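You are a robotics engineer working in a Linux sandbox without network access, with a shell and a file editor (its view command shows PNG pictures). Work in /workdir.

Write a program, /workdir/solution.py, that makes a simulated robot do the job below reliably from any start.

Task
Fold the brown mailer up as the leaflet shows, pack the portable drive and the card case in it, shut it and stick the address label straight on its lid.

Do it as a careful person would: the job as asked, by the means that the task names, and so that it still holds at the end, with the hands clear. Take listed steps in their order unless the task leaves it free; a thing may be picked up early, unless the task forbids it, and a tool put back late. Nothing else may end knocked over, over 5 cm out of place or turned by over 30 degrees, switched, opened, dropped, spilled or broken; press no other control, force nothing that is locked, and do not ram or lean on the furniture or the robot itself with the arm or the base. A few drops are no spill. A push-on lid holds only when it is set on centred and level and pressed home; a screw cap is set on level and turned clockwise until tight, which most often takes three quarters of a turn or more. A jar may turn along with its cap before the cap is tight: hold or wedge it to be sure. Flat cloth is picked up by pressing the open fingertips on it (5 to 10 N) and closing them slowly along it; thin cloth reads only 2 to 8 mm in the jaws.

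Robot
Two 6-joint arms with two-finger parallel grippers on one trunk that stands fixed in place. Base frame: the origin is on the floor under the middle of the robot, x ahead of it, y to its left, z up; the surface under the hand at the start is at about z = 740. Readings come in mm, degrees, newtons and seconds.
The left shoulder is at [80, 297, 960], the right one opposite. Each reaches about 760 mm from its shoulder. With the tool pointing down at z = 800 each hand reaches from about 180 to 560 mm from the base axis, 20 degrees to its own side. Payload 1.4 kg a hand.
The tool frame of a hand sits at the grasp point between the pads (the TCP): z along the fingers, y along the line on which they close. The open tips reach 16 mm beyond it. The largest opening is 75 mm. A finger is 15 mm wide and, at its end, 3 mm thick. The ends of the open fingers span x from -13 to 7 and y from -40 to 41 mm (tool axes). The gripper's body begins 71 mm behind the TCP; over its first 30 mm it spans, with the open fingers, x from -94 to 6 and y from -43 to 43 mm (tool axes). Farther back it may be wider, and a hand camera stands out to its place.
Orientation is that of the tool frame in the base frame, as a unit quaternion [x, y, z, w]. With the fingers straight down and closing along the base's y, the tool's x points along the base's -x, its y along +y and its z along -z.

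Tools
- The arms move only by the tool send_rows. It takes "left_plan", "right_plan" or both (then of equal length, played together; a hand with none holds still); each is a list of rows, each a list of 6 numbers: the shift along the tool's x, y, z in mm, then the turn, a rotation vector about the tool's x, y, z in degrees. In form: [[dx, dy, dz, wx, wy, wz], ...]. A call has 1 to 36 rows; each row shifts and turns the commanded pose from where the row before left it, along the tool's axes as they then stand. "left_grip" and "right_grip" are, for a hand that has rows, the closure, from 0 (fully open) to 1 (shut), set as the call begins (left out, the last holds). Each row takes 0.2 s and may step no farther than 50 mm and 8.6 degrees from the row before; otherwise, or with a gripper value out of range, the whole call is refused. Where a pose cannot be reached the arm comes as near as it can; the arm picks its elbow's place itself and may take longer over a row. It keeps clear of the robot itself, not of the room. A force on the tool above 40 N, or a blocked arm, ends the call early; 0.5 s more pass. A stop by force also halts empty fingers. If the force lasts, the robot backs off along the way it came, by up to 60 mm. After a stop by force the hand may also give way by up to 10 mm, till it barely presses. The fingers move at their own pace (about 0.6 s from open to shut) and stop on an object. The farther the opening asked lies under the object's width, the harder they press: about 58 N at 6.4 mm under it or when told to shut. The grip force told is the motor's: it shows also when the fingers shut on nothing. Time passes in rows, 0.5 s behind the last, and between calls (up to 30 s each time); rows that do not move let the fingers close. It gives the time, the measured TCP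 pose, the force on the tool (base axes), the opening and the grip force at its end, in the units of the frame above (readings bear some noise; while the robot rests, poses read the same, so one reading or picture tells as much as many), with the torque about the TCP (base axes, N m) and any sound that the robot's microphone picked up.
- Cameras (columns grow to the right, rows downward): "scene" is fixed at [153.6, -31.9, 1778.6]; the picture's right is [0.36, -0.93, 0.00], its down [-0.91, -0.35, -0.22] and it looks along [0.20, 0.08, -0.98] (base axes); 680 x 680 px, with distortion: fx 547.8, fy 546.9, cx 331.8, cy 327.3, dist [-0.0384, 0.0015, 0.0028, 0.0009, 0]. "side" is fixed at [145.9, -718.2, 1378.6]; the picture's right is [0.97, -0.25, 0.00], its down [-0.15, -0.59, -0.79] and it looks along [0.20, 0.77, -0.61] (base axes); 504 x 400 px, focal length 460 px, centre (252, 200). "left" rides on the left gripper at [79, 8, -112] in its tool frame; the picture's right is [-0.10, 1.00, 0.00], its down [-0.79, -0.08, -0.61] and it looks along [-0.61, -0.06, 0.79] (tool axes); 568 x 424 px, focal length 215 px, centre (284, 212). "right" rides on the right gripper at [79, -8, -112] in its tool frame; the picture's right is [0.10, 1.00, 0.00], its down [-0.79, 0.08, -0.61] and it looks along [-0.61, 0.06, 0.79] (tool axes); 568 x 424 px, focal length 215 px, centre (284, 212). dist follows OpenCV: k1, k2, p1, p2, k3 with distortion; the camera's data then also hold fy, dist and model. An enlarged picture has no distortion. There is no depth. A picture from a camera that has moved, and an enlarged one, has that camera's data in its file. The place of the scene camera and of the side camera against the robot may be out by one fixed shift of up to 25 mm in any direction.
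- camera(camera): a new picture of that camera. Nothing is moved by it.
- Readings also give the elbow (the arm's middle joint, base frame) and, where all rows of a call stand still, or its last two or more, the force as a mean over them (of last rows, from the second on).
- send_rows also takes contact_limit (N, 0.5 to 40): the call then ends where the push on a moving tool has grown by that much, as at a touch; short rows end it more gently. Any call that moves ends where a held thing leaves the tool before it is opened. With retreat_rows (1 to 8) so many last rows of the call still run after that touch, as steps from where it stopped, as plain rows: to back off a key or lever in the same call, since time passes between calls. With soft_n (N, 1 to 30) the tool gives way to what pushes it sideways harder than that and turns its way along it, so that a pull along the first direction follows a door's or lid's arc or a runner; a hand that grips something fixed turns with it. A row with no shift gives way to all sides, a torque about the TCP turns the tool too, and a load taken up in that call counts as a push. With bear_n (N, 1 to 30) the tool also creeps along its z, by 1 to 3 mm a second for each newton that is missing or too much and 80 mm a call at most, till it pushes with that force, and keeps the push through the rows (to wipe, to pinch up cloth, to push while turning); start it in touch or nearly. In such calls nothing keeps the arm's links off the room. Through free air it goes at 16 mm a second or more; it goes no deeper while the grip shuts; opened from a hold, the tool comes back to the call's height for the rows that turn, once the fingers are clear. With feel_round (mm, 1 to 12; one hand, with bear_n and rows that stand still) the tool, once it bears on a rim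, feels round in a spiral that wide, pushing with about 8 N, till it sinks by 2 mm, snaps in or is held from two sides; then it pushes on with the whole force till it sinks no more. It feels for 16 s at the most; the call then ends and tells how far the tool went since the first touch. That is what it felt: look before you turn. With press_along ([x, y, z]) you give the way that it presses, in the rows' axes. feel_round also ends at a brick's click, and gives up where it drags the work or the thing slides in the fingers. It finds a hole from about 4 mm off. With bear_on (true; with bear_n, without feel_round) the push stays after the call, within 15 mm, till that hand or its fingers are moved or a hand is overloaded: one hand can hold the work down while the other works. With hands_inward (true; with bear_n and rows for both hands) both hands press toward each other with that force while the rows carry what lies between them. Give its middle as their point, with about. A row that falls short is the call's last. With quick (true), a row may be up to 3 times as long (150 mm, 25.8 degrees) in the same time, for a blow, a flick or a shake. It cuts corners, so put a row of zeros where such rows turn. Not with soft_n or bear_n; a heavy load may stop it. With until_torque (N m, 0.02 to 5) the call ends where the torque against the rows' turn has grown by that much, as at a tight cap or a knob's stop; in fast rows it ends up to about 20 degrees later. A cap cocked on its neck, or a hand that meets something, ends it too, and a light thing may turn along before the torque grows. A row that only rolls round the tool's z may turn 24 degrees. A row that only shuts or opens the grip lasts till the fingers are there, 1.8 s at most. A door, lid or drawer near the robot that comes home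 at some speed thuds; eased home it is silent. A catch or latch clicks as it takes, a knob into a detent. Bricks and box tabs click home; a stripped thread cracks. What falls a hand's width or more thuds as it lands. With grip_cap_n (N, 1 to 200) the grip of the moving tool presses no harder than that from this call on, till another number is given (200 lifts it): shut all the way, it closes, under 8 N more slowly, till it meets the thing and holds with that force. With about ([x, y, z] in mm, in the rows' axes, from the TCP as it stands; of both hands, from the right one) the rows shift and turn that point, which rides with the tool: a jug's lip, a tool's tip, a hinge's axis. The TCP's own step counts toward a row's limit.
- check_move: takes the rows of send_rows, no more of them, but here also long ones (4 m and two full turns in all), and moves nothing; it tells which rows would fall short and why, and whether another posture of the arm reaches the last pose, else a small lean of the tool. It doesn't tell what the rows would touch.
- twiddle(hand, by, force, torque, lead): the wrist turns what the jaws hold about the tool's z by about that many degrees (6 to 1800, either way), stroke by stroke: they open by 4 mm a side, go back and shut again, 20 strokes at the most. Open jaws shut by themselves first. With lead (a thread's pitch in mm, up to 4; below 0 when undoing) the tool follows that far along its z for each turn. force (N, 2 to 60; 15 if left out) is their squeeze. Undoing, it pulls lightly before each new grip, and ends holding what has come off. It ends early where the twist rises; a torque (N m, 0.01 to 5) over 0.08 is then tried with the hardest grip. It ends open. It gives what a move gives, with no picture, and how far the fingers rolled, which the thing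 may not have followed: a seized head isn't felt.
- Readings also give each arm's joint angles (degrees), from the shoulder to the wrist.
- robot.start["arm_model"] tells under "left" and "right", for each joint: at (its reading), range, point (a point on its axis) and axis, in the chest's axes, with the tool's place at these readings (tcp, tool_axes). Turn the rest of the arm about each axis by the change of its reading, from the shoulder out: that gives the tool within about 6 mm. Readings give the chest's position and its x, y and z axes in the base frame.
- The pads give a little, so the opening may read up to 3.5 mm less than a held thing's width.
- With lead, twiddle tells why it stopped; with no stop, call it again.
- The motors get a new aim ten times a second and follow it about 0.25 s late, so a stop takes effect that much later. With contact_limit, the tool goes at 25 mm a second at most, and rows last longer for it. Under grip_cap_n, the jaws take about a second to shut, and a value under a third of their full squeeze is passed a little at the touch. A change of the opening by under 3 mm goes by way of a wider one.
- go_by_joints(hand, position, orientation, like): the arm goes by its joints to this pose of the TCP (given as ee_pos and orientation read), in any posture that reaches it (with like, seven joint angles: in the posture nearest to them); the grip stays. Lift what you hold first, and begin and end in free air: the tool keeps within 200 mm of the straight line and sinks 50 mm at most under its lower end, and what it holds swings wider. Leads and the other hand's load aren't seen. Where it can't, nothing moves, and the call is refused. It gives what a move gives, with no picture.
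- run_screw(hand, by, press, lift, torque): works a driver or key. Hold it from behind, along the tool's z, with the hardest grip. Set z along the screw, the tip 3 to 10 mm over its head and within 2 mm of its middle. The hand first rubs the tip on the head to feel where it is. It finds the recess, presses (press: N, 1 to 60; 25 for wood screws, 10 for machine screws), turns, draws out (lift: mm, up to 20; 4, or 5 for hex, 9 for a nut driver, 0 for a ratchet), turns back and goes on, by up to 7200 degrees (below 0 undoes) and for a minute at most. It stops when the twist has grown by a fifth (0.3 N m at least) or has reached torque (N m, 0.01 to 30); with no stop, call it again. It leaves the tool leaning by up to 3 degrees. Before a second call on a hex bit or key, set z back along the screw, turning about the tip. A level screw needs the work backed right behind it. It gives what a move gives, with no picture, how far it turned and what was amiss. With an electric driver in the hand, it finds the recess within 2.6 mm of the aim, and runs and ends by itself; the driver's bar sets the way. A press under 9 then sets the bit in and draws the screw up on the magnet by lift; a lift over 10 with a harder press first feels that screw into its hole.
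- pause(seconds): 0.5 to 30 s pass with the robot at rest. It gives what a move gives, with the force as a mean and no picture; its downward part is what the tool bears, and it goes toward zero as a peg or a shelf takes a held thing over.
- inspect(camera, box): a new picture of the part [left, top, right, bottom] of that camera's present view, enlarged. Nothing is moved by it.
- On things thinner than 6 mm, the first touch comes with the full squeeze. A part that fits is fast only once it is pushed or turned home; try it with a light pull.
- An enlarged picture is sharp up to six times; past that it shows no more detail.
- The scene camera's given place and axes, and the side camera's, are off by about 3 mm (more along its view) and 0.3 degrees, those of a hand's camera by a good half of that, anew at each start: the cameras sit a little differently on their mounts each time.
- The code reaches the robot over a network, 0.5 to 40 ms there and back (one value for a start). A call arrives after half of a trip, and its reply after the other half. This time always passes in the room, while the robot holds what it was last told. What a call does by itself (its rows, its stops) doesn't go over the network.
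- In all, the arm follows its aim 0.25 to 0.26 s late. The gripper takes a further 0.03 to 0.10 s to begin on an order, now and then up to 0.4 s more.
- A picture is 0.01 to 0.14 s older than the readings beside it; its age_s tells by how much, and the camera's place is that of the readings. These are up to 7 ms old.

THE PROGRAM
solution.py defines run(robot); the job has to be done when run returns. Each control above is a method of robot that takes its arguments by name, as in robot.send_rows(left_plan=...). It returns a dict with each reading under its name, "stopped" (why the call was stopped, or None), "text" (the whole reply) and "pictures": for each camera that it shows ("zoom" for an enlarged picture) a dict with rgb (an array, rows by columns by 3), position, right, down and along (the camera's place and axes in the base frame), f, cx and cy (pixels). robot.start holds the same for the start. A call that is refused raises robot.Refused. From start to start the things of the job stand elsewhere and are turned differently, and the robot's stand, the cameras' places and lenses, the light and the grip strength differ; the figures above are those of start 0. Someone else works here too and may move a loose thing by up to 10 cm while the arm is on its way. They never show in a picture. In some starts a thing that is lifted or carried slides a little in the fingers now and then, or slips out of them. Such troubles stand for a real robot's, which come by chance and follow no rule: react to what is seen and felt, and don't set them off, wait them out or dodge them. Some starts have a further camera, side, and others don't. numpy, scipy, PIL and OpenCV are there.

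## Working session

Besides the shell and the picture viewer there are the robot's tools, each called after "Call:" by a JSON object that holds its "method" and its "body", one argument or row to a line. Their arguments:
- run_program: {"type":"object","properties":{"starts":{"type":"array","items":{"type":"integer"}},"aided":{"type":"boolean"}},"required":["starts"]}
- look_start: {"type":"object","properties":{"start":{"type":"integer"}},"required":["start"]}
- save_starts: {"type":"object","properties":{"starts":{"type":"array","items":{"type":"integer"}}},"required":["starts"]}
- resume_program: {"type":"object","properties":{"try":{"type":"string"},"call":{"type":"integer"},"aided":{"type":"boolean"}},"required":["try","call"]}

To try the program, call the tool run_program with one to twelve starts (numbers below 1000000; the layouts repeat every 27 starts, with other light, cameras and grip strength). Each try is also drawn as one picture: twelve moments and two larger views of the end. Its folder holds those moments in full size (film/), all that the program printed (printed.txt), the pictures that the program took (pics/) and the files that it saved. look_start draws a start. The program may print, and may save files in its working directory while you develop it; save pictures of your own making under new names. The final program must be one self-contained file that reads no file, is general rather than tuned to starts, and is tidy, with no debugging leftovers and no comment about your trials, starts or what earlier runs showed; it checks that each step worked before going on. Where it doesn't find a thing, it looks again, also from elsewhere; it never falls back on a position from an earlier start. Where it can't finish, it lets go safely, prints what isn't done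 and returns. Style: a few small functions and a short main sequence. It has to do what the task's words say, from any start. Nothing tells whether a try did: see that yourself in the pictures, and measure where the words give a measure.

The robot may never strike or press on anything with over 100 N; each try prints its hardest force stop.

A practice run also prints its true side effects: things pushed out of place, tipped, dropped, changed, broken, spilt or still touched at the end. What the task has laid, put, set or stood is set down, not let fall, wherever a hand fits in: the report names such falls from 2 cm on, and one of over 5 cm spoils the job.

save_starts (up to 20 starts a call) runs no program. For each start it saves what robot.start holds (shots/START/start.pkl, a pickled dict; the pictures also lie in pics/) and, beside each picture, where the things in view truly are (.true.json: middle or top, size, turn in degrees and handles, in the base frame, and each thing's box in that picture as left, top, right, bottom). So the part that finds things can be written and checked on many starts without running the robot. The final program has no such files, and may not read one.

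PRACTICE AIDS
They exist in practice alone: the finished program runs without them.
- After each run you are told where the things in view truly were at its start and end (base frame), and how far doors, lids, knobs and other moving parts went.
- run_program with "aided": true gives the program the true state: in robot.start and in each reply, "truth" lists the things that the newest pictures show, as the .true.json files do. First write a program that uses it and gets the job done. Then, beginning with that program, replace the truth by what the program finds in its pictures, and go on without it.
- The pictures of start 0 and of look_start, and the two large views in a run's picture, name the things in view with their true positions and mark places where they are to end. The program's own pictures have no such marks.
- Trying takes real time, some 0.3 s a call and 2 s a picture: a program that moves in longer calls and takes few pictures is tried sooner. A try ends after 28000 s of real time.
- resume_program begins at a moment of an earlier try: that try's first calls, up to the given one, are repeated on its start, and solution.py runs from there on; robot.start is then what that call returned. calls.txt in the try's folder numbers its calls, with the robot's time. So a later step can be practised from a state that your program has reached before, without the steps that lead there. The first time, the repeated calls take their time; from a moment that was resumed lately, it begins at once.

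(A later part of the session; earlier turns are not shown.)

Call:
{"method": "run_program", "body": {
  "starts": [0,7,9,12,14,22,3,17,19,25],
  "aided": true
}}

```text
start 0: the program ran to its end; ended at 1469 s after 1116 calls; force stops 0; side effects: none; picture: runs/080_start0/film.png
truly, at the start (base frame, mm): brown mailer middle [272.0, 53.0, 741.0], turned -111.0 degrees; portable drive middle [406.0, 312.0, 749.0], turned -96.0 degrees; brown mailer inside top [276.0, 51.0, 743.0], turned -111.0 degrees; card case middle [206.0, 290.0, 748.0], turned -143.0 degrees; address label middle [452.0, -295.0, 815.0], turned -113.0 degrees; brown mailer right back ear middle [314.0, -94.0, 741.0], turned to 0.0 degrees (shut 90.0, open 0.0); brown mailer left inner wall middle [343.0, 239.0, 741.0], turned to 0.0 degrees (shut 90.0, open 0.0); brown mailer left wall top middle [331.0, 207.0, 741.0], turned to 0.0 degrees (shut 90.0, open 0.0); brown mailer left outer wall middle [319.0, 174.0, 741.0], turned to 0.0 degrees (shut 90.0, open 0.0); brown mailer right lid wing middle [406.0, -117.0, 741.0], turned to 0.0 degrees (shut 90.0, open 0.0); brown mailer left front ear middle [230.0, 200.0, 741.0], turned to -0.0 degrees (shut 90.0, open 0.0); brown mailer right outer wall middle [226.0, -69.0, 741.0], turned to 0.0 degrees (shut 90.0, open 0.0); brown mailer back wall middle [359.0, 19.0, 741.0], turned to -0.0 degrees (shut 90.0, open 0.0); brown mailer right wall top middle [213.0, -101.0, 741.0], turned to 0.0 degrees (shut 90.0, open 0.0); brown mailer lid middle [445.0, -13.0, 741.0], turned to -0.0 degrees (shut 90.0, open 0.0); brown mailer right inner wall middle [201.0, -133.0, 741.0], turned to 0.0 degrees (shut 90.0, open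 0.0)
truly, at the end (base frame, mm): brown mailer middle [390.0, 40.0, 741.0], turned -91.0 degrees; portable drive middle [396.0, 2.0, 752.0], turned -179.0 degrees; brown mailer inside top [394.0, 40.0, 743.0], turned -91.0 degrees; card case middle [393.0, 68.0, 751.0], turned -179.0 degrees; address label middle [452.0, -295.0, 815.0], turned -113.0 degrees; brown mailer right lid wing middle [463.0, -72.0, 865.0], turned to 0.1 degrees (shut 90.0, open 0.0); brown mailer right wall top middle [389.0, -55.0, 805.0], turned to 84.1 degrees (shut 90.0, open 0.0); brown mailer right outer wall middle [388.0, -59.0, 773.0], turned to 89.5 degrees (shut 90.0, open 0.0); brown mailer right front ear middle [351.0, -55.0, 774.0], turned to 89.5 degrees (shut 90.0, open 0.0); brown mailer right inner wall middle [389.0, -52.0, 774.0], turned to 95.2 degrees (shut 90.0, open 0.0); brown mailer right back ear middle [426.0, -56.0, 774.0], turned to 89.5 degrees (shut 90.0, open 0.0); label feeder middle [487.0, -310.0, 777.0], turned -113.0 degrees; brown mailer lid middle [464.0, 39.0, 864.0], turned to -0.7 degrees (shut 90.0, open 0.0); brown mailer front wall middle [325.0, 41.0, 773.0], turned to 84.3 degrees (shut 90.0, open 0.0); brown mailer tuck flap middle [474.0, 39.0, 951.0], turned to -0.0 degrees (shut 90.0, open 0.0); brown mailer back wall middle [454.0, 39.0, 773.0], turned to 84.3 degrees (shut 90.0, open 0.0)
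truly, parts that move: brown mailer right back ear turns from 90 (shut) to 0 (open) degrees: 0 at the start, -13.1 to 136.5 on the way, 89.5 at the end; brown mailer left inner wall turns from 90 (shut) to 0 (open) degrees: 0 at the start, -0.1 to 130.2 on the way, 92.4 at the end; brown mailer left wall top turns from 90 (shut) to 0 (open) degrees: 0 at the start, -0.3 to 87.9 on the way, 87 at the end; brown mailer left outer wall turns from 90 (shut) to 0 (open) degrees: 0 at the start, -0.1 to 90.4 on the way, 89.5 at the end; brown mailer right lid wing turns from 90 (shut) to 0 (open) degrees: 0 at the start, 0 to 0.2 on the way, 0.1 at the end; brown mailer left front ear turns from 90 (shut) to 0 (open) degrees: -0 at the start, -11.7 to 137.8 on the way, 89.5 at the end; brown mailer right outer wall turns from 90 (shut) to 0 (open) degrees: 0 at the start, -0.5 to 92.1 on the way, 89.5 at the end; brown mailer back wall turns from 90 (shut) to 0 (open) degrees: -0 at the start, -0.1 to 101.1 on the way, 84.3 at the end
set_aside: stopped in row 16 (left hand): the held thing left the tool; the commanded pose is now the measured one
put_in: the card case is not where it was seen
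put_in: the card case is not where it was seen
put_in: the card case is not where it was seen
Not done: packing the card case cannot be put in call 1116 real 1903

start 7: the program ran to its end; ended at 1156 s after 833 calls; force stops 2, the hardest at 44 N; side effects: none; picture: runs/080_start7/film.png
truly, at the start (base frame, mm): brown mailer middle [273.0, -30.0, 741.0], turned -56.0 degrees; portable drive middle [301.0, 253.0, 749.0], turned -35.0 degrees; brown mailer inside top [277.0, -28.0, 743.0], turned -56.0 degrees; card case middle [461.0, 330.0, 748.0], turned -52.0 degrees; address label middle [419.0, -412.0, 815.0], turned -104.0 degrees; brown mailer left lid wing middle [367.0, 165.0, 741.0], turned to 0.0 degrees (shut 90.0, open 0.0); brown mailer right outer wall middle [345.0, -138.0, 741.0], turned to 0.0 degrees (shut 90.0, open 0.0); brown mailer right wall top middle [364.0, -167.0, 741.0], turned to 0.0 degrees (shut 90.0, open 0.0); brown mailer left back ear middle [282.0, 123.0, 741.0], turned to 0.0 degrees (shut 90.0, open 0.0); brown mailer right back ear middle [417.0, -81.0, 741.0], turned to 0.0 degrees (shut 90.0, open 0.0); brown mailer right front ear middle [265.0, -183.0, 741.0], turned to -0.0 degrees (shut 90.0, open 0.0); brown mailer back wall middle [351.0, 22.0, 741.0], turned to -0.0 degrees (shut 90.0, open 0.0); brown mailer right inner wall middle [383.0, -196.0, 741.0], turned to 0.0 degrees (shut 90.0, open 0.0); brown mailer front wall middle [196.0, -81.0, 741.0], turned to 0.0 degrees (shut 90.0, open 0.0); brown mailer lid middle [427.0, 72.0, 741.0], turned to -0.0 degrees (shut 90.0, open 0.0); brown mailer tuck flap middle [500.0, 121.0, 741.0], turned to -0.0 degrees (shut 90.0, open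 0.0)
truly, at the end (base frame, mm): brown mailer middle [352.0, 71.0, 741.0], turned -106.0 degrees; portable drive middle [583.0, 255.0, 749.0], turned 0.0 degrees; brown mailer inside top [355.0, 70.0, 743.0], turned -106.0 degrees; card case middle [578.0, 337.0, 748.0], turned 0.0 degrees; address label middle [419.0, -412.0, 815.0], turned -104.0 degrees; brown mailer left wall top middle [378.0, 162.0, 805.0], turned to 86.5 degrees (shut 90.0, open 0.0); brown mailer left front ear middle [342.0, 173.0, 774.0], turned to 89.5 degrees (shut 90.0, open 0.0); brown mailer left lid wing middle [444.0, 159.0, 865.0], turned to 2.5 degrees (shut 90.0, open 0.0); brown mailer left outer wall middle [379.0, 165.0, 773.0], turned to 89.5 degrees (shut 90.0, open 0.0); brown mailer left inner wall middle [377.0, 159.0, 774.0], turned to 92.9 degrees (shut 90.0, open 0.0); brown mailer left back ear middle [414.0, 152.0, 774.0], turned to 89.5 degrees (shut 90.0, open 0.0); brown mailer front wall middle [290.0, 89.0, 773.0], turned to 84.2 degrees (shut 90.0, open 0.0); brown mailer lid middle [414.0, 53.0, 864.0], turned to 8.7 degrees (shut 90.0, open 0.0); brown mailer tuck flap middle [409.0, 54.0, 952.0], turned to 0.7 degrees (shut 90.0, open 0.0); brown mailer back wall middle [414.0, 53.0, 773.0], turned to 84.2 degrees (shut 90.0, open 0.0); brown mailer right lid wing middle [383.0, -53.0, 865.0], turned to 0.3 degrees (shut 90.0, open 0.0)
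truly, parts that move: brown mailer left lid wing turns from 90 (shut) to 0 (open) degrees: 0 at the start, -26 to 51.8 on the way, 2.5 at the end; brown mailer right outer wall turns from 90 (shut) to 0 (open) degrees: 0 at the start, -4 to 90.7 on the way, 89.6 at the end; brown mailer right wall top turns from 90 (shut) to 0 (open) degrees: 0 at the start, -0.3 to 80.9 on the way, 80 at the end; brown mailer left back ear turns from 90 (shut) to 0 (open) degrees: 0 at the start, -9.3 to 141.2 on the way, 89.5 at the end; brown mailer right back ear turns from 90 (shut) to 0 (open) degrees: 0 at the start, -14.8 to 136.7 on the way, 89.5 at the end; brown mailer right front ear turns from 90 (shut) to 0 (open) degrees: -0 at the start, -27.9 to 138.7 on the way, 89.5 at the end; brown mailer back wall turns from 90 (shut) to 0 (open) degrees: -0 at the start, -0.2 to 84.3 on the way, 84.2 at the end; brown mailer right inner wall turns from 90 (shut) to 0 (open) degrees: 0 at the start, 0 to 120.8 on the way, 99.2 at the end
set_aside: stopped in row 10 (left hand): the held thing left the tool; the commanded pose is now the measured one
drag: a hand fell short of its aim
drag: a hand fell short of its aim
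drag: a hand fell short of its aim
drag: stopped in row 3 (left hand): the force on the tool passed its limit at 44 N (the readings are from after the stop); the commanded pose is now the measured one
Not done: packing the mailer cannot be slid to where there is room call 833 real 1668

start 9: the program ran to its end; ended at 1486 s after 1042 calls; force stops 0; side effects: none; picture: runs/080_start9/film.png
truly, at the start (base frame, mm): brown mailer middle [392.0, 158.0, 741.0], turned -116.0 degrees; portable drive middle [354.0, 428.0, 749.0], turned -162.0 degrees; brown mailer inside top [396.0, 157.0, 743.0], turned -116.0 degrees; card case middle [674.0, 297.0, 748.0], turned -25.0 degrees; address label middle [420.0, -326.0, 815.0], turned -66.0 degrees; brown mailer right inner wall middle [306.0, -21.0, 741.0], turned to 0.0 degrees (shut 90.0, open 0.0); brown mailer right wall top middle [321.0, 10.0, 741.0], turned to 0.0 degrees (shut 90.0, open 0.0); brown mailer front wall middle [309.0, 199.0, 741.0], turned to 0.0 degrees (shut 90.0, open 0.0); brown mailer left front ear middle [363.0, 308.0, 741.0], turned to -0.0 degrees (shut 90.0, open 0.0); brown mailer right outer wall middle [336.0, 41.0, 741.0], turned to 0.0 degrees (shut 90.0, open 0.0); brown mailer right front ear middle [257.0, 88.0, 741.0], turned to -0.0 degrees (shut 90.0, open 0.0); brown mailer left outer wall middle [449.0, 275.0, 741.0], turned to 0.0 degrees (shut 90.0, open 0.0); brown mailer right back ear middle [422.0, 8.0, 741.0], turned to 0.0 degrees (shut 90.0, open 0.0); brown mailer left wall top middle [464.0, 307.0, 741.0], turned to 0.0 degrees (shut 90.0, open 0.0); brown mailer left inner wall middle [479.0, 338.0, 741.0], turned to 0.0 degrees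 (shut 90.0, open 0.0); brown mailer back wall middle [476.0, 118.0, 741.0], turned to -0.0 degrees (shut 90.0, open 0.0)
truly, at the end (base frame, mm): brown mailer middle [488.0, -25.0, 741.0], turned -79.0 degrees; portable drive middle [501.0, -48.0, 752.0], turned -167.0 degrees; brown mailer inside top [492.0, -24.0, 743.0], turned -79.0 degrees; card case middle [488.0, 8.0, 751.0], turned 12.0 degrees; address label middle [493.0, -49.0, 804.0], turned -81.0 degrees; label feeder middle [455.0, -310.0, 777.0], turned -66.0 degrees; brown mailer right wall top middle [507.0, -119.0, 805.0], turned to 83.0 degrees (shut 90.0, open 0.0); brown mailer left wall top middle [469.0, 68.0, 805.0], turned to 85.8 degrees (shut 90.0, open 0.0); brown mailer right front ear middle [470.0, -126.0, 774.0], turned to 89.5 degrees (shut 90.0, open 0.0); brown mailer right outer wall middle [507.0, -122.0, 773.0], turned to 89.6 degrees (shut 90.0, open 0.0); brown mailer left outer wall middle [468.0, 71.0, 773.0], turned to 89.6 degrees (shut 90.0, open 0.0); brown mailer right inner wall middle [506.0, -115.0, 774.0], turned to 96.2 degrees (shut 90.0, open 0.0); brown mailer left back ear middle [502.0, 75.0, 771.0], turned to 89.6 degrees (shut 90.0, open 0.0); brown mailer left inner wall middle [470.0, 64.0, 774.0], turned to 93.5 degrees (shut 90.0, open 0.0); brown mailer right lid wing middle [504.0, -106.0, 779.0], turned to 102.3 degrees (shut 90.0, open 0.0); brown mailer left lid wing middle [471.0, 58.0, 779.0], turned to 96.1 degrees (shut 90.0, open 0.0)
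truly, parts that move: brown mailer right inner wall turns from 90 (shut) to 0 (open) degrees: 0 at the start, 0 to 122 on the way, 96.2 at the end; brown mailer right wall top turns from 90 (shut) to 0 (open) degrees: 0 at the start, -0.4 to 84.6 on the way, 83 at the end; brown mailer front wall turns from 90 (shut) to 0 (open) degrees: 0 at the start, 0 to 143.1 on the way, 84.2 at the end; brown mailer left front ear turns from 90 (shut) to 0 (open) degrees: -0 at the start, -19 to 134.6 on the way, 89.5 at the end; brown mailer right outer wall turns from 90 (shut) to 0 (open) degrees: 0 at the start, -2.3 to 90.7 on the way, 89.6 at the end; brown mailer right front ear turns from 90 (shut) to 0 (open) degrees: -0 at the start, -19 to 137 on the way, 89.5 at the end; brown mailer left outer wall turns from 90 (shut) to 0 (open) degrees: 0 at the start, -0.1 to 90.4 on the way, 89.6 at the end; brown mailer right back ear turns from 90 (shut) to 0 (open) degrees: 0 at the start, -18.6 to 133.6 on the way, 89.6 at the end
done: calls 1042 t=1486 real 1906 cpu 54

start 12: the program ran to its end; ended at 454 s after 420 calls; force stops 0; side effects: none; picture: runs/080_start12/film.png
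truly, at the start (base frame, mm): brown mailer middle [381.0, -165.0, 741.0], turned -65.0 degrees; portable drive middle [399.0, 198.0, 749.0], turned -52.0 degrees; brown mailer inside top [384.0, -163.0, 743.0], turned -65.0 degrees; card case middle [540.0, 107.0, 748.0], turned -118.0 degrees; address label middle [569.0, -391.0, 815.0], turned -92.0 degrees; brown mailer front wall middle [297.0, -204.0, 741.0], turned to 0.0 degrees (shut 90.0, open 0.0); brown mailer right front ear middle [350.0, -315.0, 741.0], turned to -0.0 degrees (shut 90.0, open 0.0); brown mailer right outer wall middle [436.0, -282.0, 741.0], turned to 0.0 degrees (shut 90.0, open 0.0); brown mailer left inner wall middle [296.0, 15.0, 741.0], turned to 0.0 degrees (shut 90.0, open 0.0); brown mailer left front ear middle [246.0, -93.0, 741.0], turned to -0.0 degrees (shut 90.0, open 0.0); brown mailer left wall top middle [311.0, -16.0, 741.0], turned to 0.0 degrees (shut 90.0, open 0.0); brown mailer right wall top middle [451.0, -314.0, 741.0], turned to 0.0 degrees (shut 90.0, open 0.0); brown mailer back wall middle [465.0, -125.0, 741.0], turned to -0.0 degrees (shut 90.0, open 0.0); brown mailer left outer wall middle [325.0, -47.0, 741.0], turned to 0.0 degrees (shut 90.0, open 0.0); brown mailer right back ear middle [516.0, -237.0, 741.0], turned to 0.0 degrees (shut 90.0, open 0.0); brown mailer right inner wall middle [465.0, -345.0, 741.0], turned to 0.0 degrees (shut 90.0, open 0.0)
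truly, at the end (base frame, mm): brown mailer middle [384.0, -88.0, 742.0], turned -88.0 degrees; portable drive middle [666.0, 280.0, 749.0], turned 0.0 degrees; brown mailer inside top [388.0, -88.0, 743.0], turned -88.0 degrees; card case middle [565.0, 220.0, 748.0], turned -180.0 degrees; address label middle [569.0, -391.0, 815.0], turned -92.0 degrees; brown mailer right inner wall middle [391.0, -287.0, 742.0], turned to -0.0 degrees (shut 90.0, open 0.0); brown mailer left inner wall middle [378.0, 111.0, 742.0], turned to -0.0 degrees (shut 90.0, open 0.0); brown mailer right wall top middle [389.0, -252.0, 742.0], turned to 0.3 degrees (shut 90.0, open 0.0); brown mailer left wall top middle [379.0, 77.0, 742.0], turned to 0.3 degrees (shut 90.0, open 0.0); brown mailer right outer wall middle [388.0, -218.0, 742.0], turned to 0.0 degrees (shut 90.0, open 0.0); brown mailer left outer wall middle [380.0, 42.0, 742.0], turned to -0.0 degrees (shut 90.0, open 0.0); brown mailer right front ear middle [296.0, -213.0, 742.0], turned to 0.0 degrees (shut 90.0, open 0.0); brown mailer left front ear middle [289.0, 32.0, 742.0], turned to 0.0 degrees (shut 90.0, open 0.0); brown mailer left back ear middle [472.0, 38.0, 742.0], turned to 0.1 degrees (shut 90.0, open 0.0); brown mailer right back ear middle [480.0, -207.0, 742.0], turned to 0.1 degrees (shut 90.0, open 0.0); brown mailer left lid wing middle [566.0, 28.0, 745.0], turned to 8.5 degrees (shut 90.0, open 0.0)
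truly, parts that move: brown mailer front wall turns from 90 (shut) to 0 (open) degrees: 0 at the start, 0 to 0.1 on the way, 0 at the end; brown mailer right front ear turns from 90 (shut) to 0 (open) degrees: -0 at the start, -0 to 0.1 on the way, 0 at the end; brown mailer right outer wall turns from 90 (shut) to 0 (open) degrees: 0 at the start, 0 to 0 on the way, 0 at the end; brown mailer left inner wall turns from 90 (shut) to 0 (open) degrees: 0 at the start, 0 to 0 on the way, -0 at the end; brown mailer left front ear turns from 90 (shut) to 0 (open) degrees: -0 at the start, -0 to -0 on the way, 0 at the end; brown mailer left wall top turns from 90 (shut) to 0 (open) degrees: 0 at the start, 0 to 0.5 on the way, 0.3 at the end; brown mailer right wall top turns from 90 (shut) to 0 (open) degrees: 0 at the start, 0 to 0.4 on the way, 0.3 at the end; brown mailer back wall turns from 90 (shut) to 0 (open) degrees: -0 at the start, -0 to -0 on the way, -0 at the end
Not done: raising the front and back walls a crease of the mailer, ('wing', 1), springs back call 420 real 707

start 14: the program ran to its end; ended at 1270 s after 921 calls; force stops 0; side effects: none; picture: runs/080_start14/film.png
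truly, at the start (base frame, mm): brown mailer middle [462.0, -17.0, 741.0], turned -87.0 degrees; portable drive middle [465.0, 260.0, 749.0], turned 18.0 degrees; brown mailer inside top [466.0, -17.0, 743.0], turned -87.0 degrees; card case middle [666.0, 205.0, 748.0], turned -58.0 degrees; address label middle [607.0, -422.0, 815.0], turned -118.0 degrees; brown mailer right front ear middle [377.0, -144.0, 741.0], turned to -0.0 degrees (shut 90.0, open 0.0); brown mailer left front ear middle [364.0, 100.0, 741.0], turned to -0.0 degrees (shut 90.0, open 0.0); brown mailer left inner wall middle [451.0, 182.0, 741.0], turned to 0.0 degrees (shut 90.0, open 0.0); brown mailer left wall top middle [453.0, 148.0, 741.0], turned to 0.0 degrees (shut 90.0, open 0.0); brown mailer right outer wall middle [469.0, -147.0, 741.0], turned to 0.0 degrees (shut 90.0, open 0.0); brown mailer right wall top middle [471.0, -182.0, 741.0], turned to 0.0 degrees (shut 90.0, open 0.0); brown mailer left outer wall middle [455.0, 113.0, 741.0], turned to 0.0 degrees (shut 90.0, open 0.0); brown mailer right inner wall middle [473.0, -216.0, 741.0], turned to 0.0 degrees (shut 90.0, open 0.0); brown mailer front wall middle [369.0, -22.0, 741.0], turned to 0.0 degrees (shut 90.0, open 0.0); brown mailer left back ear middle [547.0, 110.0, 741.0], turned to 0.0 degrees (shut 90.0, open 0.0); brown mailer right back ear middle [560.0, -134.0, 741.0], turned to 0.0 degrees (shut 90.0, open 0.0)
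truly, at the end (base frame, mm): brown mailer middle [398.0, 36.0, 741.0], turned -91.0 degrees; portable drive middle [406.0, -7.0, 752.0], turned -1.0 degrees; brown mailer inside top [402.0, 36.0, 743.0], turned -91.0 degrees; card case middle [404.0, 65.0, 751.0], turned -1.0 degrees; address label middle [607.0, -422.0, 815.0], turned -118.0 degrees; brown mailer left lid wing middle [475.0, 144.0, 865.0], turned to -0.1 degrees (shut 90.0, open 0.0); brown mailer tuck flap middle [481.0, 34.0, 951.0], turned to -0.0 degrees (shut 90.0, open 0.0); brown mailer left wall top middle [401.0, 131.0, 804.0], turned to 91.3 degrees (shut 90.0, open 0.0); brown mailer right lid wing middle [470.0, -76.0, 865.0], turned to 0.2 degrees (shut 90.0, open 0.0); brown mailer left front ear middle [364.0, 132.0, 774.0], turned to 89.5 degrees (shut 90.0, open 0.0); brown mailer lid middle [472.0, 34.0, 864.0], turned to -0.8 degrees (shut 90.0, open 0.0); brown mailer right wall top middle [396.0, -60.0, 805.0], turned to 88.6 degrees (shut 90.0, open 0.0); brown mailer left outer wall middle [401.0, 134.0, 773.0], turned to 89.5 degrees (shut 90.0, open 0.0); brown mailer left inner wall middle [401.0, 127.0, 773.0], turned to 88.1 degrees (shut 90.0, open 0.0); brown mailer right outer wall middle [396.0, -63.0, 773.0], turned to 89.5 degrees (shut 90.0, open 0.0); brown mailer left back ear middle [438.0, 130.0, 774.0], turned to 89.5 degrees (shut 90.0, open 0.0)
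truly, parts that move: brown mailer right front ear turns from 90 (shut) to 0 (open) degrees: -0 at the start, -17.8 to 139.4 on the way, 89.5 at the end; brown mailer left front ear turns from 90 (shut) to 0 (open) degrees: -0 at the start, -17.8 to 136.4 on the way, 89.5 at the end; brown mailer left inner wall turns from 90 (shut) to 0 (open) degrees: 0 at the start, -0.1 to 105.7 on the way, 88.1 at the end; brown mailer left wall top turns from 90 (shut) to 0 (open) degrees: 0 at the start, -0.3 to 91.8 on the way, 91.3 at the end; brown mailer right outer wall turns from 90 (shut) to 0 (open) degrees: 0 at the start, -0.2 to 91.9 on the way, 89.5 at the end; brown mailer right wall top turns from 90 (shut) to 0 (open) degrees: 0 at the start, -0.2 to 90 on the way, 88.6 at the end; brown mailer left outer wall turns from 90 (shut) to 0 (open) degrees: 0 at the start, -0.1 to 90.4 on the way, 89.5 at the end; brown mailer right inner wall turns from 90 (shut) to 0 (open) degrees: 0 at the start, 0 to 121.1 on the way, 90.7 at the end
set_aside: the card case is not where it was seen
put_in: the card case is nowhere to be seen
Not done: packing the card case is nowhere to be seen call 921 real 1725

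start 22: the program ran to its end; ended at 1456 s after 1008 calls; force stops 0; side effects: none; picture: runs/080_start22/film.png
truly, at the start (base frame, mm): brown mailer middle [321.0, -113.0, 741.0], turned -64.0 degrees; portable drive middle [279.0, 159.0, 749.0], turned 173.0 degrees; brown mailer inside top [325.0, -111.0, 743.0], turned -64.0 degrees; card case middle [492.0, 266.0, 748.0], turned 137.0 degrees; address label middle [415.0, -512.0, 815.0], turned -77.0 degrees; brown mailer left wall top middle [249.0, 36.0, 741.0], turned to 0.0 degrees (shut 90.0, open 0.0); brown mailer left outer wall middle [265.0, 4.0, 741.0], turned to 0.0 degrees (shut 90.0, open 0.0); brown mailer left inner wall middle [235.0, 67.0, 741.0], turned to 0.0 degrees (shut 90.0, open 0.0); brown mailer right outer wall middle [378.0, -230.0, 741.0], turned to 0.0 degrees (shut 90.0, open 0.0); brown mailer right front ear middle [292.0, -263.0, 741.0], turned to -0.0 degrees (shut 90.0, open 0.0); brown mailer left back ear middle [350.0, 37.0, 741.0], turned to 0.0 degrees (shut 90.0, open 0.0); brown mailer right wall top middle [393.0, -261.0, 741.0], turned to 0.0 degrees (shut 90.0, open 0.0); brown mailer left front ear middle [185.0, -42.0, 741.0], turned to -0.0 degrees (shut 90.0, open 0.0); brown mailer right inner wall middle [408.0, -292.0, 741.0], turned to 0.0 degrees (shut 90.0, open 0.0); brown mailer front wall middle [237.0, -153.0, 741.0], turned to 0.0 degrees (shut 90.0, open 0.0); brown mailer right back ear middle [457.0, -183.0, 741.0], turned to 0.0 degrees (shut 90.0, open 0.0)
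truly, at the end (base frame, mm): brown mailer middle [490.0, -30.0, 741.0], turned -79.0 degrees; portable drive middle [506.0, -48.0, 752.0], turned -168.0 degrees; brown mailer inside top [494.0, -29.0, 743.0], turned -79.0 degrees; card case middle [492.0, 7.0, 751.0], turned -168.0 degrees; address label middle [493.0, -52.0, 804.0], turned -79.0 degrees; brown mailer right wall top middle [509.0, -123.0, 805.0], turned to 78.9 degrees (shut 90.0, open 0.0); brown mailer left wall top middle [471.0, 64.0, 805.0], turned to 82.9 degrees (shut 90.0, open 0.0); brown mailer right front ear middle [472.0, -130.0, 774.0], turned to 89.5 degrees (shut 90.0, open 0.0); brown mailer right outer wall middle [509.0, -126.0, 773.0], turned to 89.7 degrees (shut 90.0, open 0.0); brown mailer left outer wall middle [470.0, 67.0, 773.0], turned to 89.6 degrees (shut 90.0, open 0.0); brown mailer left back ear middle [504.0, 70.0, 771.0], turned to 89.6 degrees (shut 90.0, open 0.0); brown mailer right inner wall middle [508.0, -119.0, 775.0], turned to 100.4 degrees (shut 90.0, open 0.0); brown mailer left inner wall middle [472.0, 60.0, 774.0], turned to 96.4 degrees (shut 90.0, open 0.0); brown mailer right lid wing middle [506.0, -111.0, 779.0], turned to 100.7 degrees (shut 90.0, open 0.0); brown mailer left lid wing middle [473.0, 53.0, 779.0], turned to 97.3 degrees (shut 90.0, open 0.0); brown mailer left front ear middle [434.0, 56.0, 774.0], turned to 89.5 degrees (shut 90.0, open 0.0)
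truly, parts that move: brown mailer left wall top turns from 90 (shut) to 0 (open) degrees: 0 at the start, -0.3 to 84.9 on the way, 82.9 at the end; brown mailer left outer wall turns from 90 (shut) to 0 (open) degrees: 0 at the start, -0.1 to 90.4 on the way, 89.6 at the end; brown mailer left inner wall turns from 90 (shut) to 0 (open) degrees: 0 at the start, -0.1 to 135.9 on the way, 96.4 at the end; brown mailer right outer wall turns from 90 (shut) to 0 (open) degrees: 0 at the start, -1.6 to 91.5 on the way, 89.7 at the end; brown mailer right front ear turns from 90 (shut) to 0 (open) degrees: -0 at the start, -14.3 to 135.5 on the way, 89.5 at the end; brown mailer left back ear turns from 90 (shut) to 0 (open) degrees: 0 at the start, -15.4 to 131.3 on the way, 89.6 at the end; brown mailer right wall top turns from 90 (shut) to 0 (open) degrees: 0 at the start, -0.4 to 80.5 on the way, 78.9 at the end; brown mailer left front ear turns from 90 (shut) to 0 (open) degrees: -0 at the start, -14.3 to 135.5 on the way, 89.5 at the end
done: calls 1008 t=1456 real 1903 cpu 52

start 3: the program ran to its end; ended at 410 s after 395 calls; force stops 0; side effects: none; picture: runs/080_start3/film.png
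truly, at the start (base frame, mm): brown mailer middle [403.0, -113.0, 741.0], turned -104.0 degrees; portable drive middle [542.0, 182.0, 749.0], turned 175.0 degrees; brown mailer inside top [407.0, -114.0, 743.0], turned -104.0 degrees; card case middle [433.0, 234.0, 748.0], turned 1.0 degrees; address label middle [520.0, -426.0, 815.0], turned -100.0 degrees; brown mailer right front ear middle [285.0, -211.0, 741.0], turned to -0.0 degrees (shut 90.0, open 0.0); brown mailer right outer wall middle [372.0, -239.0, 741.0], turned to 0.0 degrees (shut 90.0, open 0.0); brown mailer right wall top middle [364.0, -273.0, 741.0], turned to 0.0 degrees (shut 90.0, open 0.0); brown mailer right inner wall middle [356.0, -307.0, 741.0], turned to 0.0 degrees (shut 90.0, open 0.0); brown mailer front wall middle [313.0, -91.0, 741.0], turned to 0.0 degrees (shut 90.0, open 0.0); brown mailer right back ear middle [463.0, -254.0, 741.0], turned to 0.0 degrees (shut 90.0, open 0.0); brown mailer back wall middle [493.0, -135.0, 741.0], turned to -0.0 degrees (shut 90.0, open 0.0); brown mailer right lid wing middle [557.0, -264.0, 741.0], turned to 0.0 degrees (shut 90.0, open 0.0); brown mailer left front ear middle [342.0, 27.0, 741.0], turned to -0.0 degrees (shut 90.0, open 0.0); brown mailer left outer wall middle [433.0, 13.0, 741.0], turned to 0.0 degrees (shut 90.0, open 0.0); brown mailer lid middle [582.0, -156.0, 741.0], turned to -0.0 degrees (shut 90.0, open 0.0)
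truly, at the end (base frame, mm): brown mailer middle [400.0, -95.0, 742.0], turned -92.0 degrees; portable drive middle [518.0, 154.0, 749.0], turned -171.0 degrees; brown mailer inside top [404.0, -96.0, 743.0], turned -92.0 degrees; card case middle [554.0, 288.0, 748.0], turned -1.0 degrees; address label middle [520.0, -426.0, 815.0], turned -100.0 degrees; brown mailer right inner wall middle [394.0, -294.0, 742.0], turned to -0.0 degrees (shut 90.0, open 0.0); brown mailer left inner wall middle [406.0, 104.0, 742.0], turned to -0.0 degrees (shut 90.0, open 0.0); brown mailer right wall top middle [395.0, -260.0, 742.0], turned to 0.3 degrees (shut 90.0, open 0.0); brown mailer left wall top middle [405.0, 69.0, 742.0], turned to 0.3 degrees (shut 90.0, open 0.0); brown mailer right outer wall middle [396.0, -225.0, 742.0], turned to 0.0 degrees (shut 90.0, open 0.0); brown mailer left outer wall middle [404.0, 35.0, 742.0], turned to -0.0 degrees (shut 90.0, open 0.0); brown mailer left front ear middle [312.0, 30.0, 742.0], turned to 0.0 degrees (shut 90.0, open 0.0); brown mailer right front ear middle [304.0, -215.0, 742.0], turned to 0.0 degrees (shut 90.0, open 0.0); brown mailer right back ear middle [488.0, -221.0, 742.0], turned to 0.1 degrees (shut 90.0, open 0.0); brown mailer left back ear middle [495.0, 24.0, 742.0], turned to 0.1 degrees (shut 90.0, open 0.0); label feeder middle [557.0, -433.0, 777.0], turned -100.0 degrees
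truly, parts that move: brown mailer right front ear turns from 90 (shut) to 0 (open) degrees: -0 at the start, -0 to -0 on the way, 0 at the end; brown mailer right outer wall turns from 90 (shut) to 0 (open) degrees: 0 at the start, 0 to 0 on the way, 0 at the end; brown mailer right wall top turns from 90 (shut) to 0 (open) degrees: 0 at the start, 0 to 0.4 on the way, 0.3 at the end; brown mailer right inner wall turns from 90 (shut) to 0 (open) degrees: 0 at the start, 0 to 0 on the way, -0 at the end; brown mailer front wall turns from 90 (shut) to 0 (open) degrees: 0 at the start, 0 to 0.1 on the way, 0.1 at the end; brown mailer right back ear turns from 90 (shut) to 0 (open) degrees: 0 at the start, 0 to 0.1 on the way, 0.1 at the end; brown mailer back wall turns from 90 (shut) to 0 (open) degrees: -0 at the start, -0 to -0 on the way, -0 at the end; brown mailer right lid wing turns from 90 (shut) to 0 (open) degrees: 0 at the start, 0 to 0.3 on the way, 0.3 at the end
Not done: raising the front and back walls a crease of the mailer, ('wing', 1), springs back call 395 real 652

start 17: the program ran to its end; ended at 526 s after 477 calls; force stops 1, the hardest at 40 N; side effects: rp box lid is still touched; picture: runs/080_start17/film.png
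truly, at the start (base frame, mm): brown mailer middle [377.0, -102.0, 741.0], turned -80.0 degrees; portable drive middle [297.0, 257.0, 749.0], turned 34.0 degrees; brown mailer inside top [381.0, -101.0, 743.0], turned -80.0 degrees; card case middle [523.0, 148.0, 748.0], turned 61.0 degrees; address label middle [476.0, -432.0, 815.0], turned -92.0 degrees; brown mailer left inner wall middle [341.0, 94.0, 741.0], turned to 0.0 degrees (shut 90.0, open 0.0); brown mailer left wall top middle [347.0, 60.0, 741.0], turned to 0.0 degrees (shut 90.0, open 0.0); brown mailer right front ear middle [309.0, -239.0, 741.0], turned to -0.0 degrees (shut 90.0, open 0.0); brown mailer right outer wall middle [400.0, -230.0, 741.0], turned to 0.0 degrees (shut 90.0, open 0.0); brown mailer left outer wall middle [354.0, 26.0, 741.0], turned to 0.0 degrees (shut 90.0, open 0.0); brown mailer right wall top middle [406.0, -264.0, 741.0], turned to 0.0 degrees (shut 90.0, open 0.0); brown mailer left front ear middle [265.0, 2.0, 741.0], turned to -0.0 degrees (shut 90.0, open 0.0); brown mailer front wall middle [286.0, -119.0, 741.0], turned to 0.0 degrees (shut 90.0, open 0.0); brown mailer right inner wall middle [413.0, -298.0, 741.0], turned to 0.0 degrees (shut 90.0, open 0.0); brown mailer left back ear middle [445.0, 35.0, 741.0], turned to 0.0 degrees (shut 90.0, open 0.0); brown mailer right back ear middle [489.0, -206.0, 741.0], turned to 0.0 degrees (shut 90.0, open 0.0)
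truly, at the end (base frame, mm): brown mailer middle [340.0, -37.0, 742.0], turned -86.0 degrees; portable drive middle [297.0, 257.0, 749.0], turned 34.0 degrees; brown mailer inside top [344.0, -36.0, 743.0], turned -86.0 degrees; card case middle [571.0, 285.0, 748.0], turned 0.0 degrees; address label middle [476.0, -432.0, 815.0], turned -92.0 degrees; brown mailer left lid wing middle [518.0, 85.0, 744.0], turned to 6.8 degrees (shut 90.0, open 0.0); brown mailer lid middle [524.0, -25.0, 741.0], turned to 0.0 degrees (shut 90.0, open 0.0); brown mailer back wall middle [433.0, -31.0, 742.0], turned to -0.0 degrees (shut 90.0, open 0.0); brown mailer right lid wing middle [532.0, -135.0, 742.0], turned to 0.3 degrees (shut 90.0, open 0.0); brown mailer left back ear middle [424.0, 91.0, 742.0], turned to 0.1 degrees (shut 90.0, open 0.0); brown mailer tuck flap middle [611.0, -20.0, 742.0], turned to 0.1 degrees (shut 90.0, open 0.0); brown mailer right back ear middle [439.0, -153.0, 742.0], turned to 0.1 degrees (shut 90.0, open 0.0); brown mailer left outer wall middle [332.0, 93.0, 742.0], turned to 0.0 degrees (shut 90.0, open 0.0); brown mailer left wall top middle [329.0, 128.0, 742.0], turned to 0.7 degrees (shut 90.0, open 0.0); brown mailer left inner wall middle [327.0, 162.0, 742.0], turned to -0.0 degrees (shut 90.0, open 0.0); brown mailer right outer wall middle [348.0, -166.0, 742.0], turned to -0.0 degrees (shut 90.0, open 0.0)
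truly, parts that move: brown mailer left inner wall turns from 90 (shut) to 0 (open) degrees: 0 at the start, 0 to 0 on the way, -0 at the end; brown mailer left wall top turns from 90 (shut) to 0 (open) degrees: 0 at the start, 0 to 0.8 on the way, 0.7 at the end; brown mailer right front ear turns from 90 (shut) to 0 (open) degrees: -0 at the start, -0 to 0.2 on the way, 0.1 at the end; brown mailer right outer wall turns from 90 (shut) to 0 (open) degrees: 0 at the start, -0.1 to 0 on the way, -0 at the end; brown mailer left outer wall turns from 90 (shut) to 0 (open) degrees: 0 at the start, -0.1 to 0 on the way, 0 at the end; brown mailer right wall top turns from 90 (shut) to 0 (open) degrees: 0 at the start, 0 to 0.6 on the way, 0.5 at the end; brown mailer left front ear turns from 90 (shut) to 0 (open) degrees: -0 at the start, -0 to -0 on the way, -0 at the end; brown mailer front wall turns from 90 (shut) to 0 (open) degrees: 0 at the start, 0 to 0 on the way, 0 at the end
set_aside: the card case is not where it was seen
set_aside: the drive is not where it was seen
set_aside: the drive is not where it was seen
set_aside: the drive is not where it was seen
set_aside: the drive is not where it was seen
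lift_wing: stopped in row 5 (left hand): the force on the tool passed its limit at 40 N (the readings are from after the stop); the commanded pose is now the measured one
Not done: raising the front and back walls dev: too many failures call 477 real 786

start 19: the program ran to its end; ended at 1520 s after 1113 calls; force stops 0; side effects: rp box front is still touched; rp box left dust is still touched; picture: runs/080_start19/film.png
truly, at the start (base frame, mm): brown mailer middle [341.0, -99.0, 741.0], turned -79.0 degrees; portable drive middle [513.0, 307.0, 749.0], turned 43.0 degrees; brown mailer inside top [345.0, -98.0, 743.0], turned -79.0 degrees; card case middle [434.0, 203.0, 748.0], turned 22.0 degrees; address label middle [488.0, -336.0, 815.0], turned -98.0 degrees; brown mailer right outer wall middle [366.0, -226.0, 741.0], turned to 0.0 degrees (shut 90.0, open 0.0); brown mailer right wall top middle [373.0, -260.0, 741.0], turned to 0.0 degrees (shut 90.0, open 0.0); brown mailer right front ear middle [275.0, -236.0, 741.0], turned to -0.0 degrees (shut 90.0, open 0.0); brown mailer right inner wall middle [379.0, -294.0, 741.0], turned to 0.0 degrees (shut 90.0, open 0.0); brown mailer right back ear middle [455.0, -201.0, 741.0], turned to 0.0 degrees (shut 90.0, open 0.0); brown mailer front wall middle [250.0, -116.0, 741.0], turned to 0.0 degrees (shut 90.0, open 0.0); brown mailer back wall middle [432.0, -81.0, 741.0], turned to -0.0 degrees (shut 90.0, open 0.0); label feeder middle [526.0, -341.0, 777.0], turned -98.0 degrees; brown mailer right lid wing middle [544.0, -171.0, 741.0], turned to 0.0 degrees (shut 90.0, open 0.0); brown mailer lid middle [522.0, -63.0, 741.0], turned to -0.0 degrees (shut 90.0,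 open 0.0); brown mailer left outer wall middle [316.0, 29.0, 741.0], turned to 0.0 degrees (shut 90.0, open 0.0)
truly, at the end (base frame, mm): brown mailer middle [443.0, -23.0, 742.0], turned -125.0 degrees; portable drive middle [422.0, -76.0, 752.0], turned -35.0 degrees; brown mailer inside top [446.0, -25.0, 743.0], turned -125.0 degrees; card case middle [483.0, -8.0, 752.0], turned -35.0 degrees; address label middle [488.0, -336.0, 815.0], turned -98.0 degrees; brown mailer front wall middle [390.0, 15.0, 773.0], turned to 83.9 degrees (shut 90.0, open 0.0); brown mailer left front ear middle [467.0, 76.0, 774.0], turned to 89.6 degrees (shut 90.0, open 0.0); brown mailer left inner wall middle [496.0, 52.0, 774.0], turned to 94.9 degrees (shut 90.0, open 0.0); brown mailer left wall top middle [498.0, 55.0, 805.0], turned to 84.4 degrees (shut 90.0, open 0.0); brown mailer left outer wall middle [500.0, 58.0, 773.0], turned to 89.5 degrees (shut 90.0, open 0.0); brown mailer left back ear middle [527.0, 34.0, 773.0], turned to 89.5 degrees (shut 90.0, open 0.0); brown mailer back wall middle [495.0, -60.0, 773.0], turned to 86.4 degrees (shut 90.0, open 0.0); brown mailer left lid wing middle [514.0, 26.0, 859.0], turned to 104.2 degrees (shut 90.0, open 0.0); brown mailer right front ear middle [357.0, -79.0, 774.0], turned to 89.5 degrees (shut 90.0, open 0.0); brown mailer right inner wall middle [390.0, -98.0, 775.0], turned to 100.6 degrees (shut 90.0, open 0.0); brown mailer lid middle [485.0, -53.0, 863.0], turned to 16.8 degrees (shut 90.0, open 0.0)
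truly, parts that move: brown mailer right outer wall turns from 90 (shut) to 0 (open) degrees: 0 at the start, -1.1 to 90.5 on the way, 89.6 at the end; brown mailer right wall top turns from 90 (shut) to 0 (open) degrees: 0 at the start, -0.2 to 80.9 on the way, 78.7 at the end; brown mailer right front ear turns from 90 (shut) to 0 (open) degrees: -0 at the start, -28.1 to 135.5 on the way, 89.5 at the end; brown mailer right inner wall turns from 90 (shut) to 0 (open) degrees: 0 at the start, 0 to 122.5 on the way, 100.6 at the end; brown mailer right back ear turns from 90 (shut) to 0 (open) degrees: 0 at the start, -19.6 to 137.7 on the way, 89.5 at the end; brown mailer front wall turns from 90 (shut) to 0 (open) degrees: 0 at the start, 0 to 147 on the way, 83.9 at the end; brown mailer back wall turns from 90 (shut) to 0 (open) degrees: -0 at the start, -0.1 to 99.7 on the way, 86.4 at the end; brown mailer right lid wing turns from 90 (shut) to 0 (open) degrees: 0 at the start, 0 to 0.5 on the way, 0.2 at the end
put_in: the card case is not where it was seen
put_in: the card case is not where it was seen
<lambda>: the mailer has been moved
<lambda>: the mailer has been moved
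<lambda>: the mailer has been moved
<lambda>: the mailer has been moved
Not done: folding the lid's flap and wings dev: too many failures call 1113 real 1994

start 25: the program ran to its end; ended at 460 s after 438 calls; force stops 0; side effects: none; picture: runs/080_start25/film.png
truly, at the start (base frame, mm): brown mailer middle [283.0, -102.0, 741.0], turned -69.0 degrees; portable drive middle [305.0, 259.0, 749.0], turned -114.0 degrees; brown mailer inside top [287.0, -100.0, 743.0], turned -69.0 degrees; card case middle [430.0, 191.0, 748.0], turned -58.0 degrees; address label middle [393.0, -465.0, 815.0], turned -115.0 degrees; brown mailer right outer wall middle [330.0, -223.0, 741.0], turned to 0.0 degrees (shut 90.0, open 0.0); brown mailer right wall top middle [342.0, -255.0, 741.0], turned to 0.0 degrees (shut 90.0, open 0.0); brown mailer right back ear middle [412.0, -183.0, 741.0], turned to 0.0 degrees (shut 90.0, open 0.0); brown mailer right inner wall middle [354.0, -288.0, 741.0], turned to 0.0 degrees (shut 90.0, open 0.0); brown mailer right front ear middle [241.0, -249.0, 741.0], turned to -0.0 degrees (shut 90.0, open 0.0); brown mailer left wall top middle [224.0, 52.0, 741.0], turned to 0.0 degrees (shut 90.0, open 0.0); brown mailer left inner wall middle [211.0, 84.0, 741.0], turned to 0.0 degrees (shut 90.0, open 0.0); brown mailer left outer wall middle [236.0, 20.0, 741.0], turned to 0.0 degrees (shut 90.0, open 0.0); brown mailer back wall middle [370.0, -68.0, 741.0], turned to -0.0 degrees (shut 90.0, open 0.0); brown mailer left back ear middle [325.0, 46.0, 741.0], turned to 0.0 degrees (shut 90.0, open 0.0); brown mailer front wall middle [196.0, -135.0, 741.0], turned to 0.0 degrees (shut 90.0, open 0.0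)
truly, at the end (base frame, mm): brown mailer middle [312.0, -84.0, 742.0], turned -87.0 degrees; portable drive middle [560.0, 292.0, 749.0], turned 180.0 degrees; brown mailer inside top [316.0, -84.0, 743.0], turned -87.0 degrees; card case middle [573.0, 220.0, 748.0], turned 0.0 degrees; address label middle [393.0, -465.0, 815.0], turned -115.0 degrees; brown mailer right inner wall middle [321.0, -283.0, 742.0], turned to -0.0 degrees (shut 90.0, open 0.0); brown mailer left inner wall middle [302.0, 115.0, 742.0], turned to -0.0 degrees (shut 90.0, open 0.0); brown mailer right wall top middle [320.0, -248.0, 742.0], turned to 0.0 degrees (shut 90.0, open 0.0); brown mailer left wall top middle [304.0, 81.0, 742.0], turned to -0.0 degrees (shut 90.0, open 0.0); brown mailer right outer wall middle [318.0, -214.0, 742.0], turned to 0.0 degrees (shut 90.0, open 0.0); brown mailer left outer wall middle [306.0, 46.0, 742.0], turned to 0.0 degrees (shut 90.0, open 0.0); brown mailer left back ear middle [398.0, 43.0, 742.0], turned to 0.1 degrees (shut 90.0, open 0.0); brown mailer right back ear middle [409.0, -202.0, 742.0], turned to 0.1 degrees (shut 90.0, open 0.0); brown mailer right front ear middle [226.0, -210.0, 742.0], turned to 0.0 degrees (shut 90.0, open 0.0); brown mailer left front ear middle [214.0, 34.0, 742.0], turned to -0.0 degrees (shut 90.0, open 0.0); label feeder middle [427.0, -481.0, 777.0], turned -115.0 degrees
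truly, parts that move: brown mailer right outer wall turns from 90 (shut) to 0 (open) degrees: 0 at the start, 0 to 0 on the way, 0 at the end; brown mailer right wall top turns from 90 (shut) to 0 (open) degrees: 0 at the start, 0 to 0 on the way, 0 at the end; brown mailer right back ear turns from 90 (shut) to 0 (open) degrees: 0 at the start, -0.1 to 0.1 on the way, 0.1 at the end; brown mailer right inner wall turns from 90 (shut) to 0 (open) degrees: 0 at the start, 0 to 0 on the way, -0 at the end; brown mailer right front ear turns from 90 (shut) to 0 (open) degrees: -0 at the start, -0 to -0 on the way, 0 at the end; brown mailer left wall top turns from 90 (shut) to 0 (open) degrees: 0 at the start, 0 to 0 on the way, -0 at the end; brown mailer left inner wall turns from 90 (shut) to 0 (open) degrees: 0 at the start, 0 to 0 on the way, -0 at the end; brown mailer left outer wall turns from 90 (shut) to 0 (open) degrees: 0 at the start, 0 to 0 on the way, 0 at the end
set_aside: the drive is not where it was seen
Not done: raising the front and back walls a crease of the mailer, ('wing', 1), springs back call 438 real 738
```

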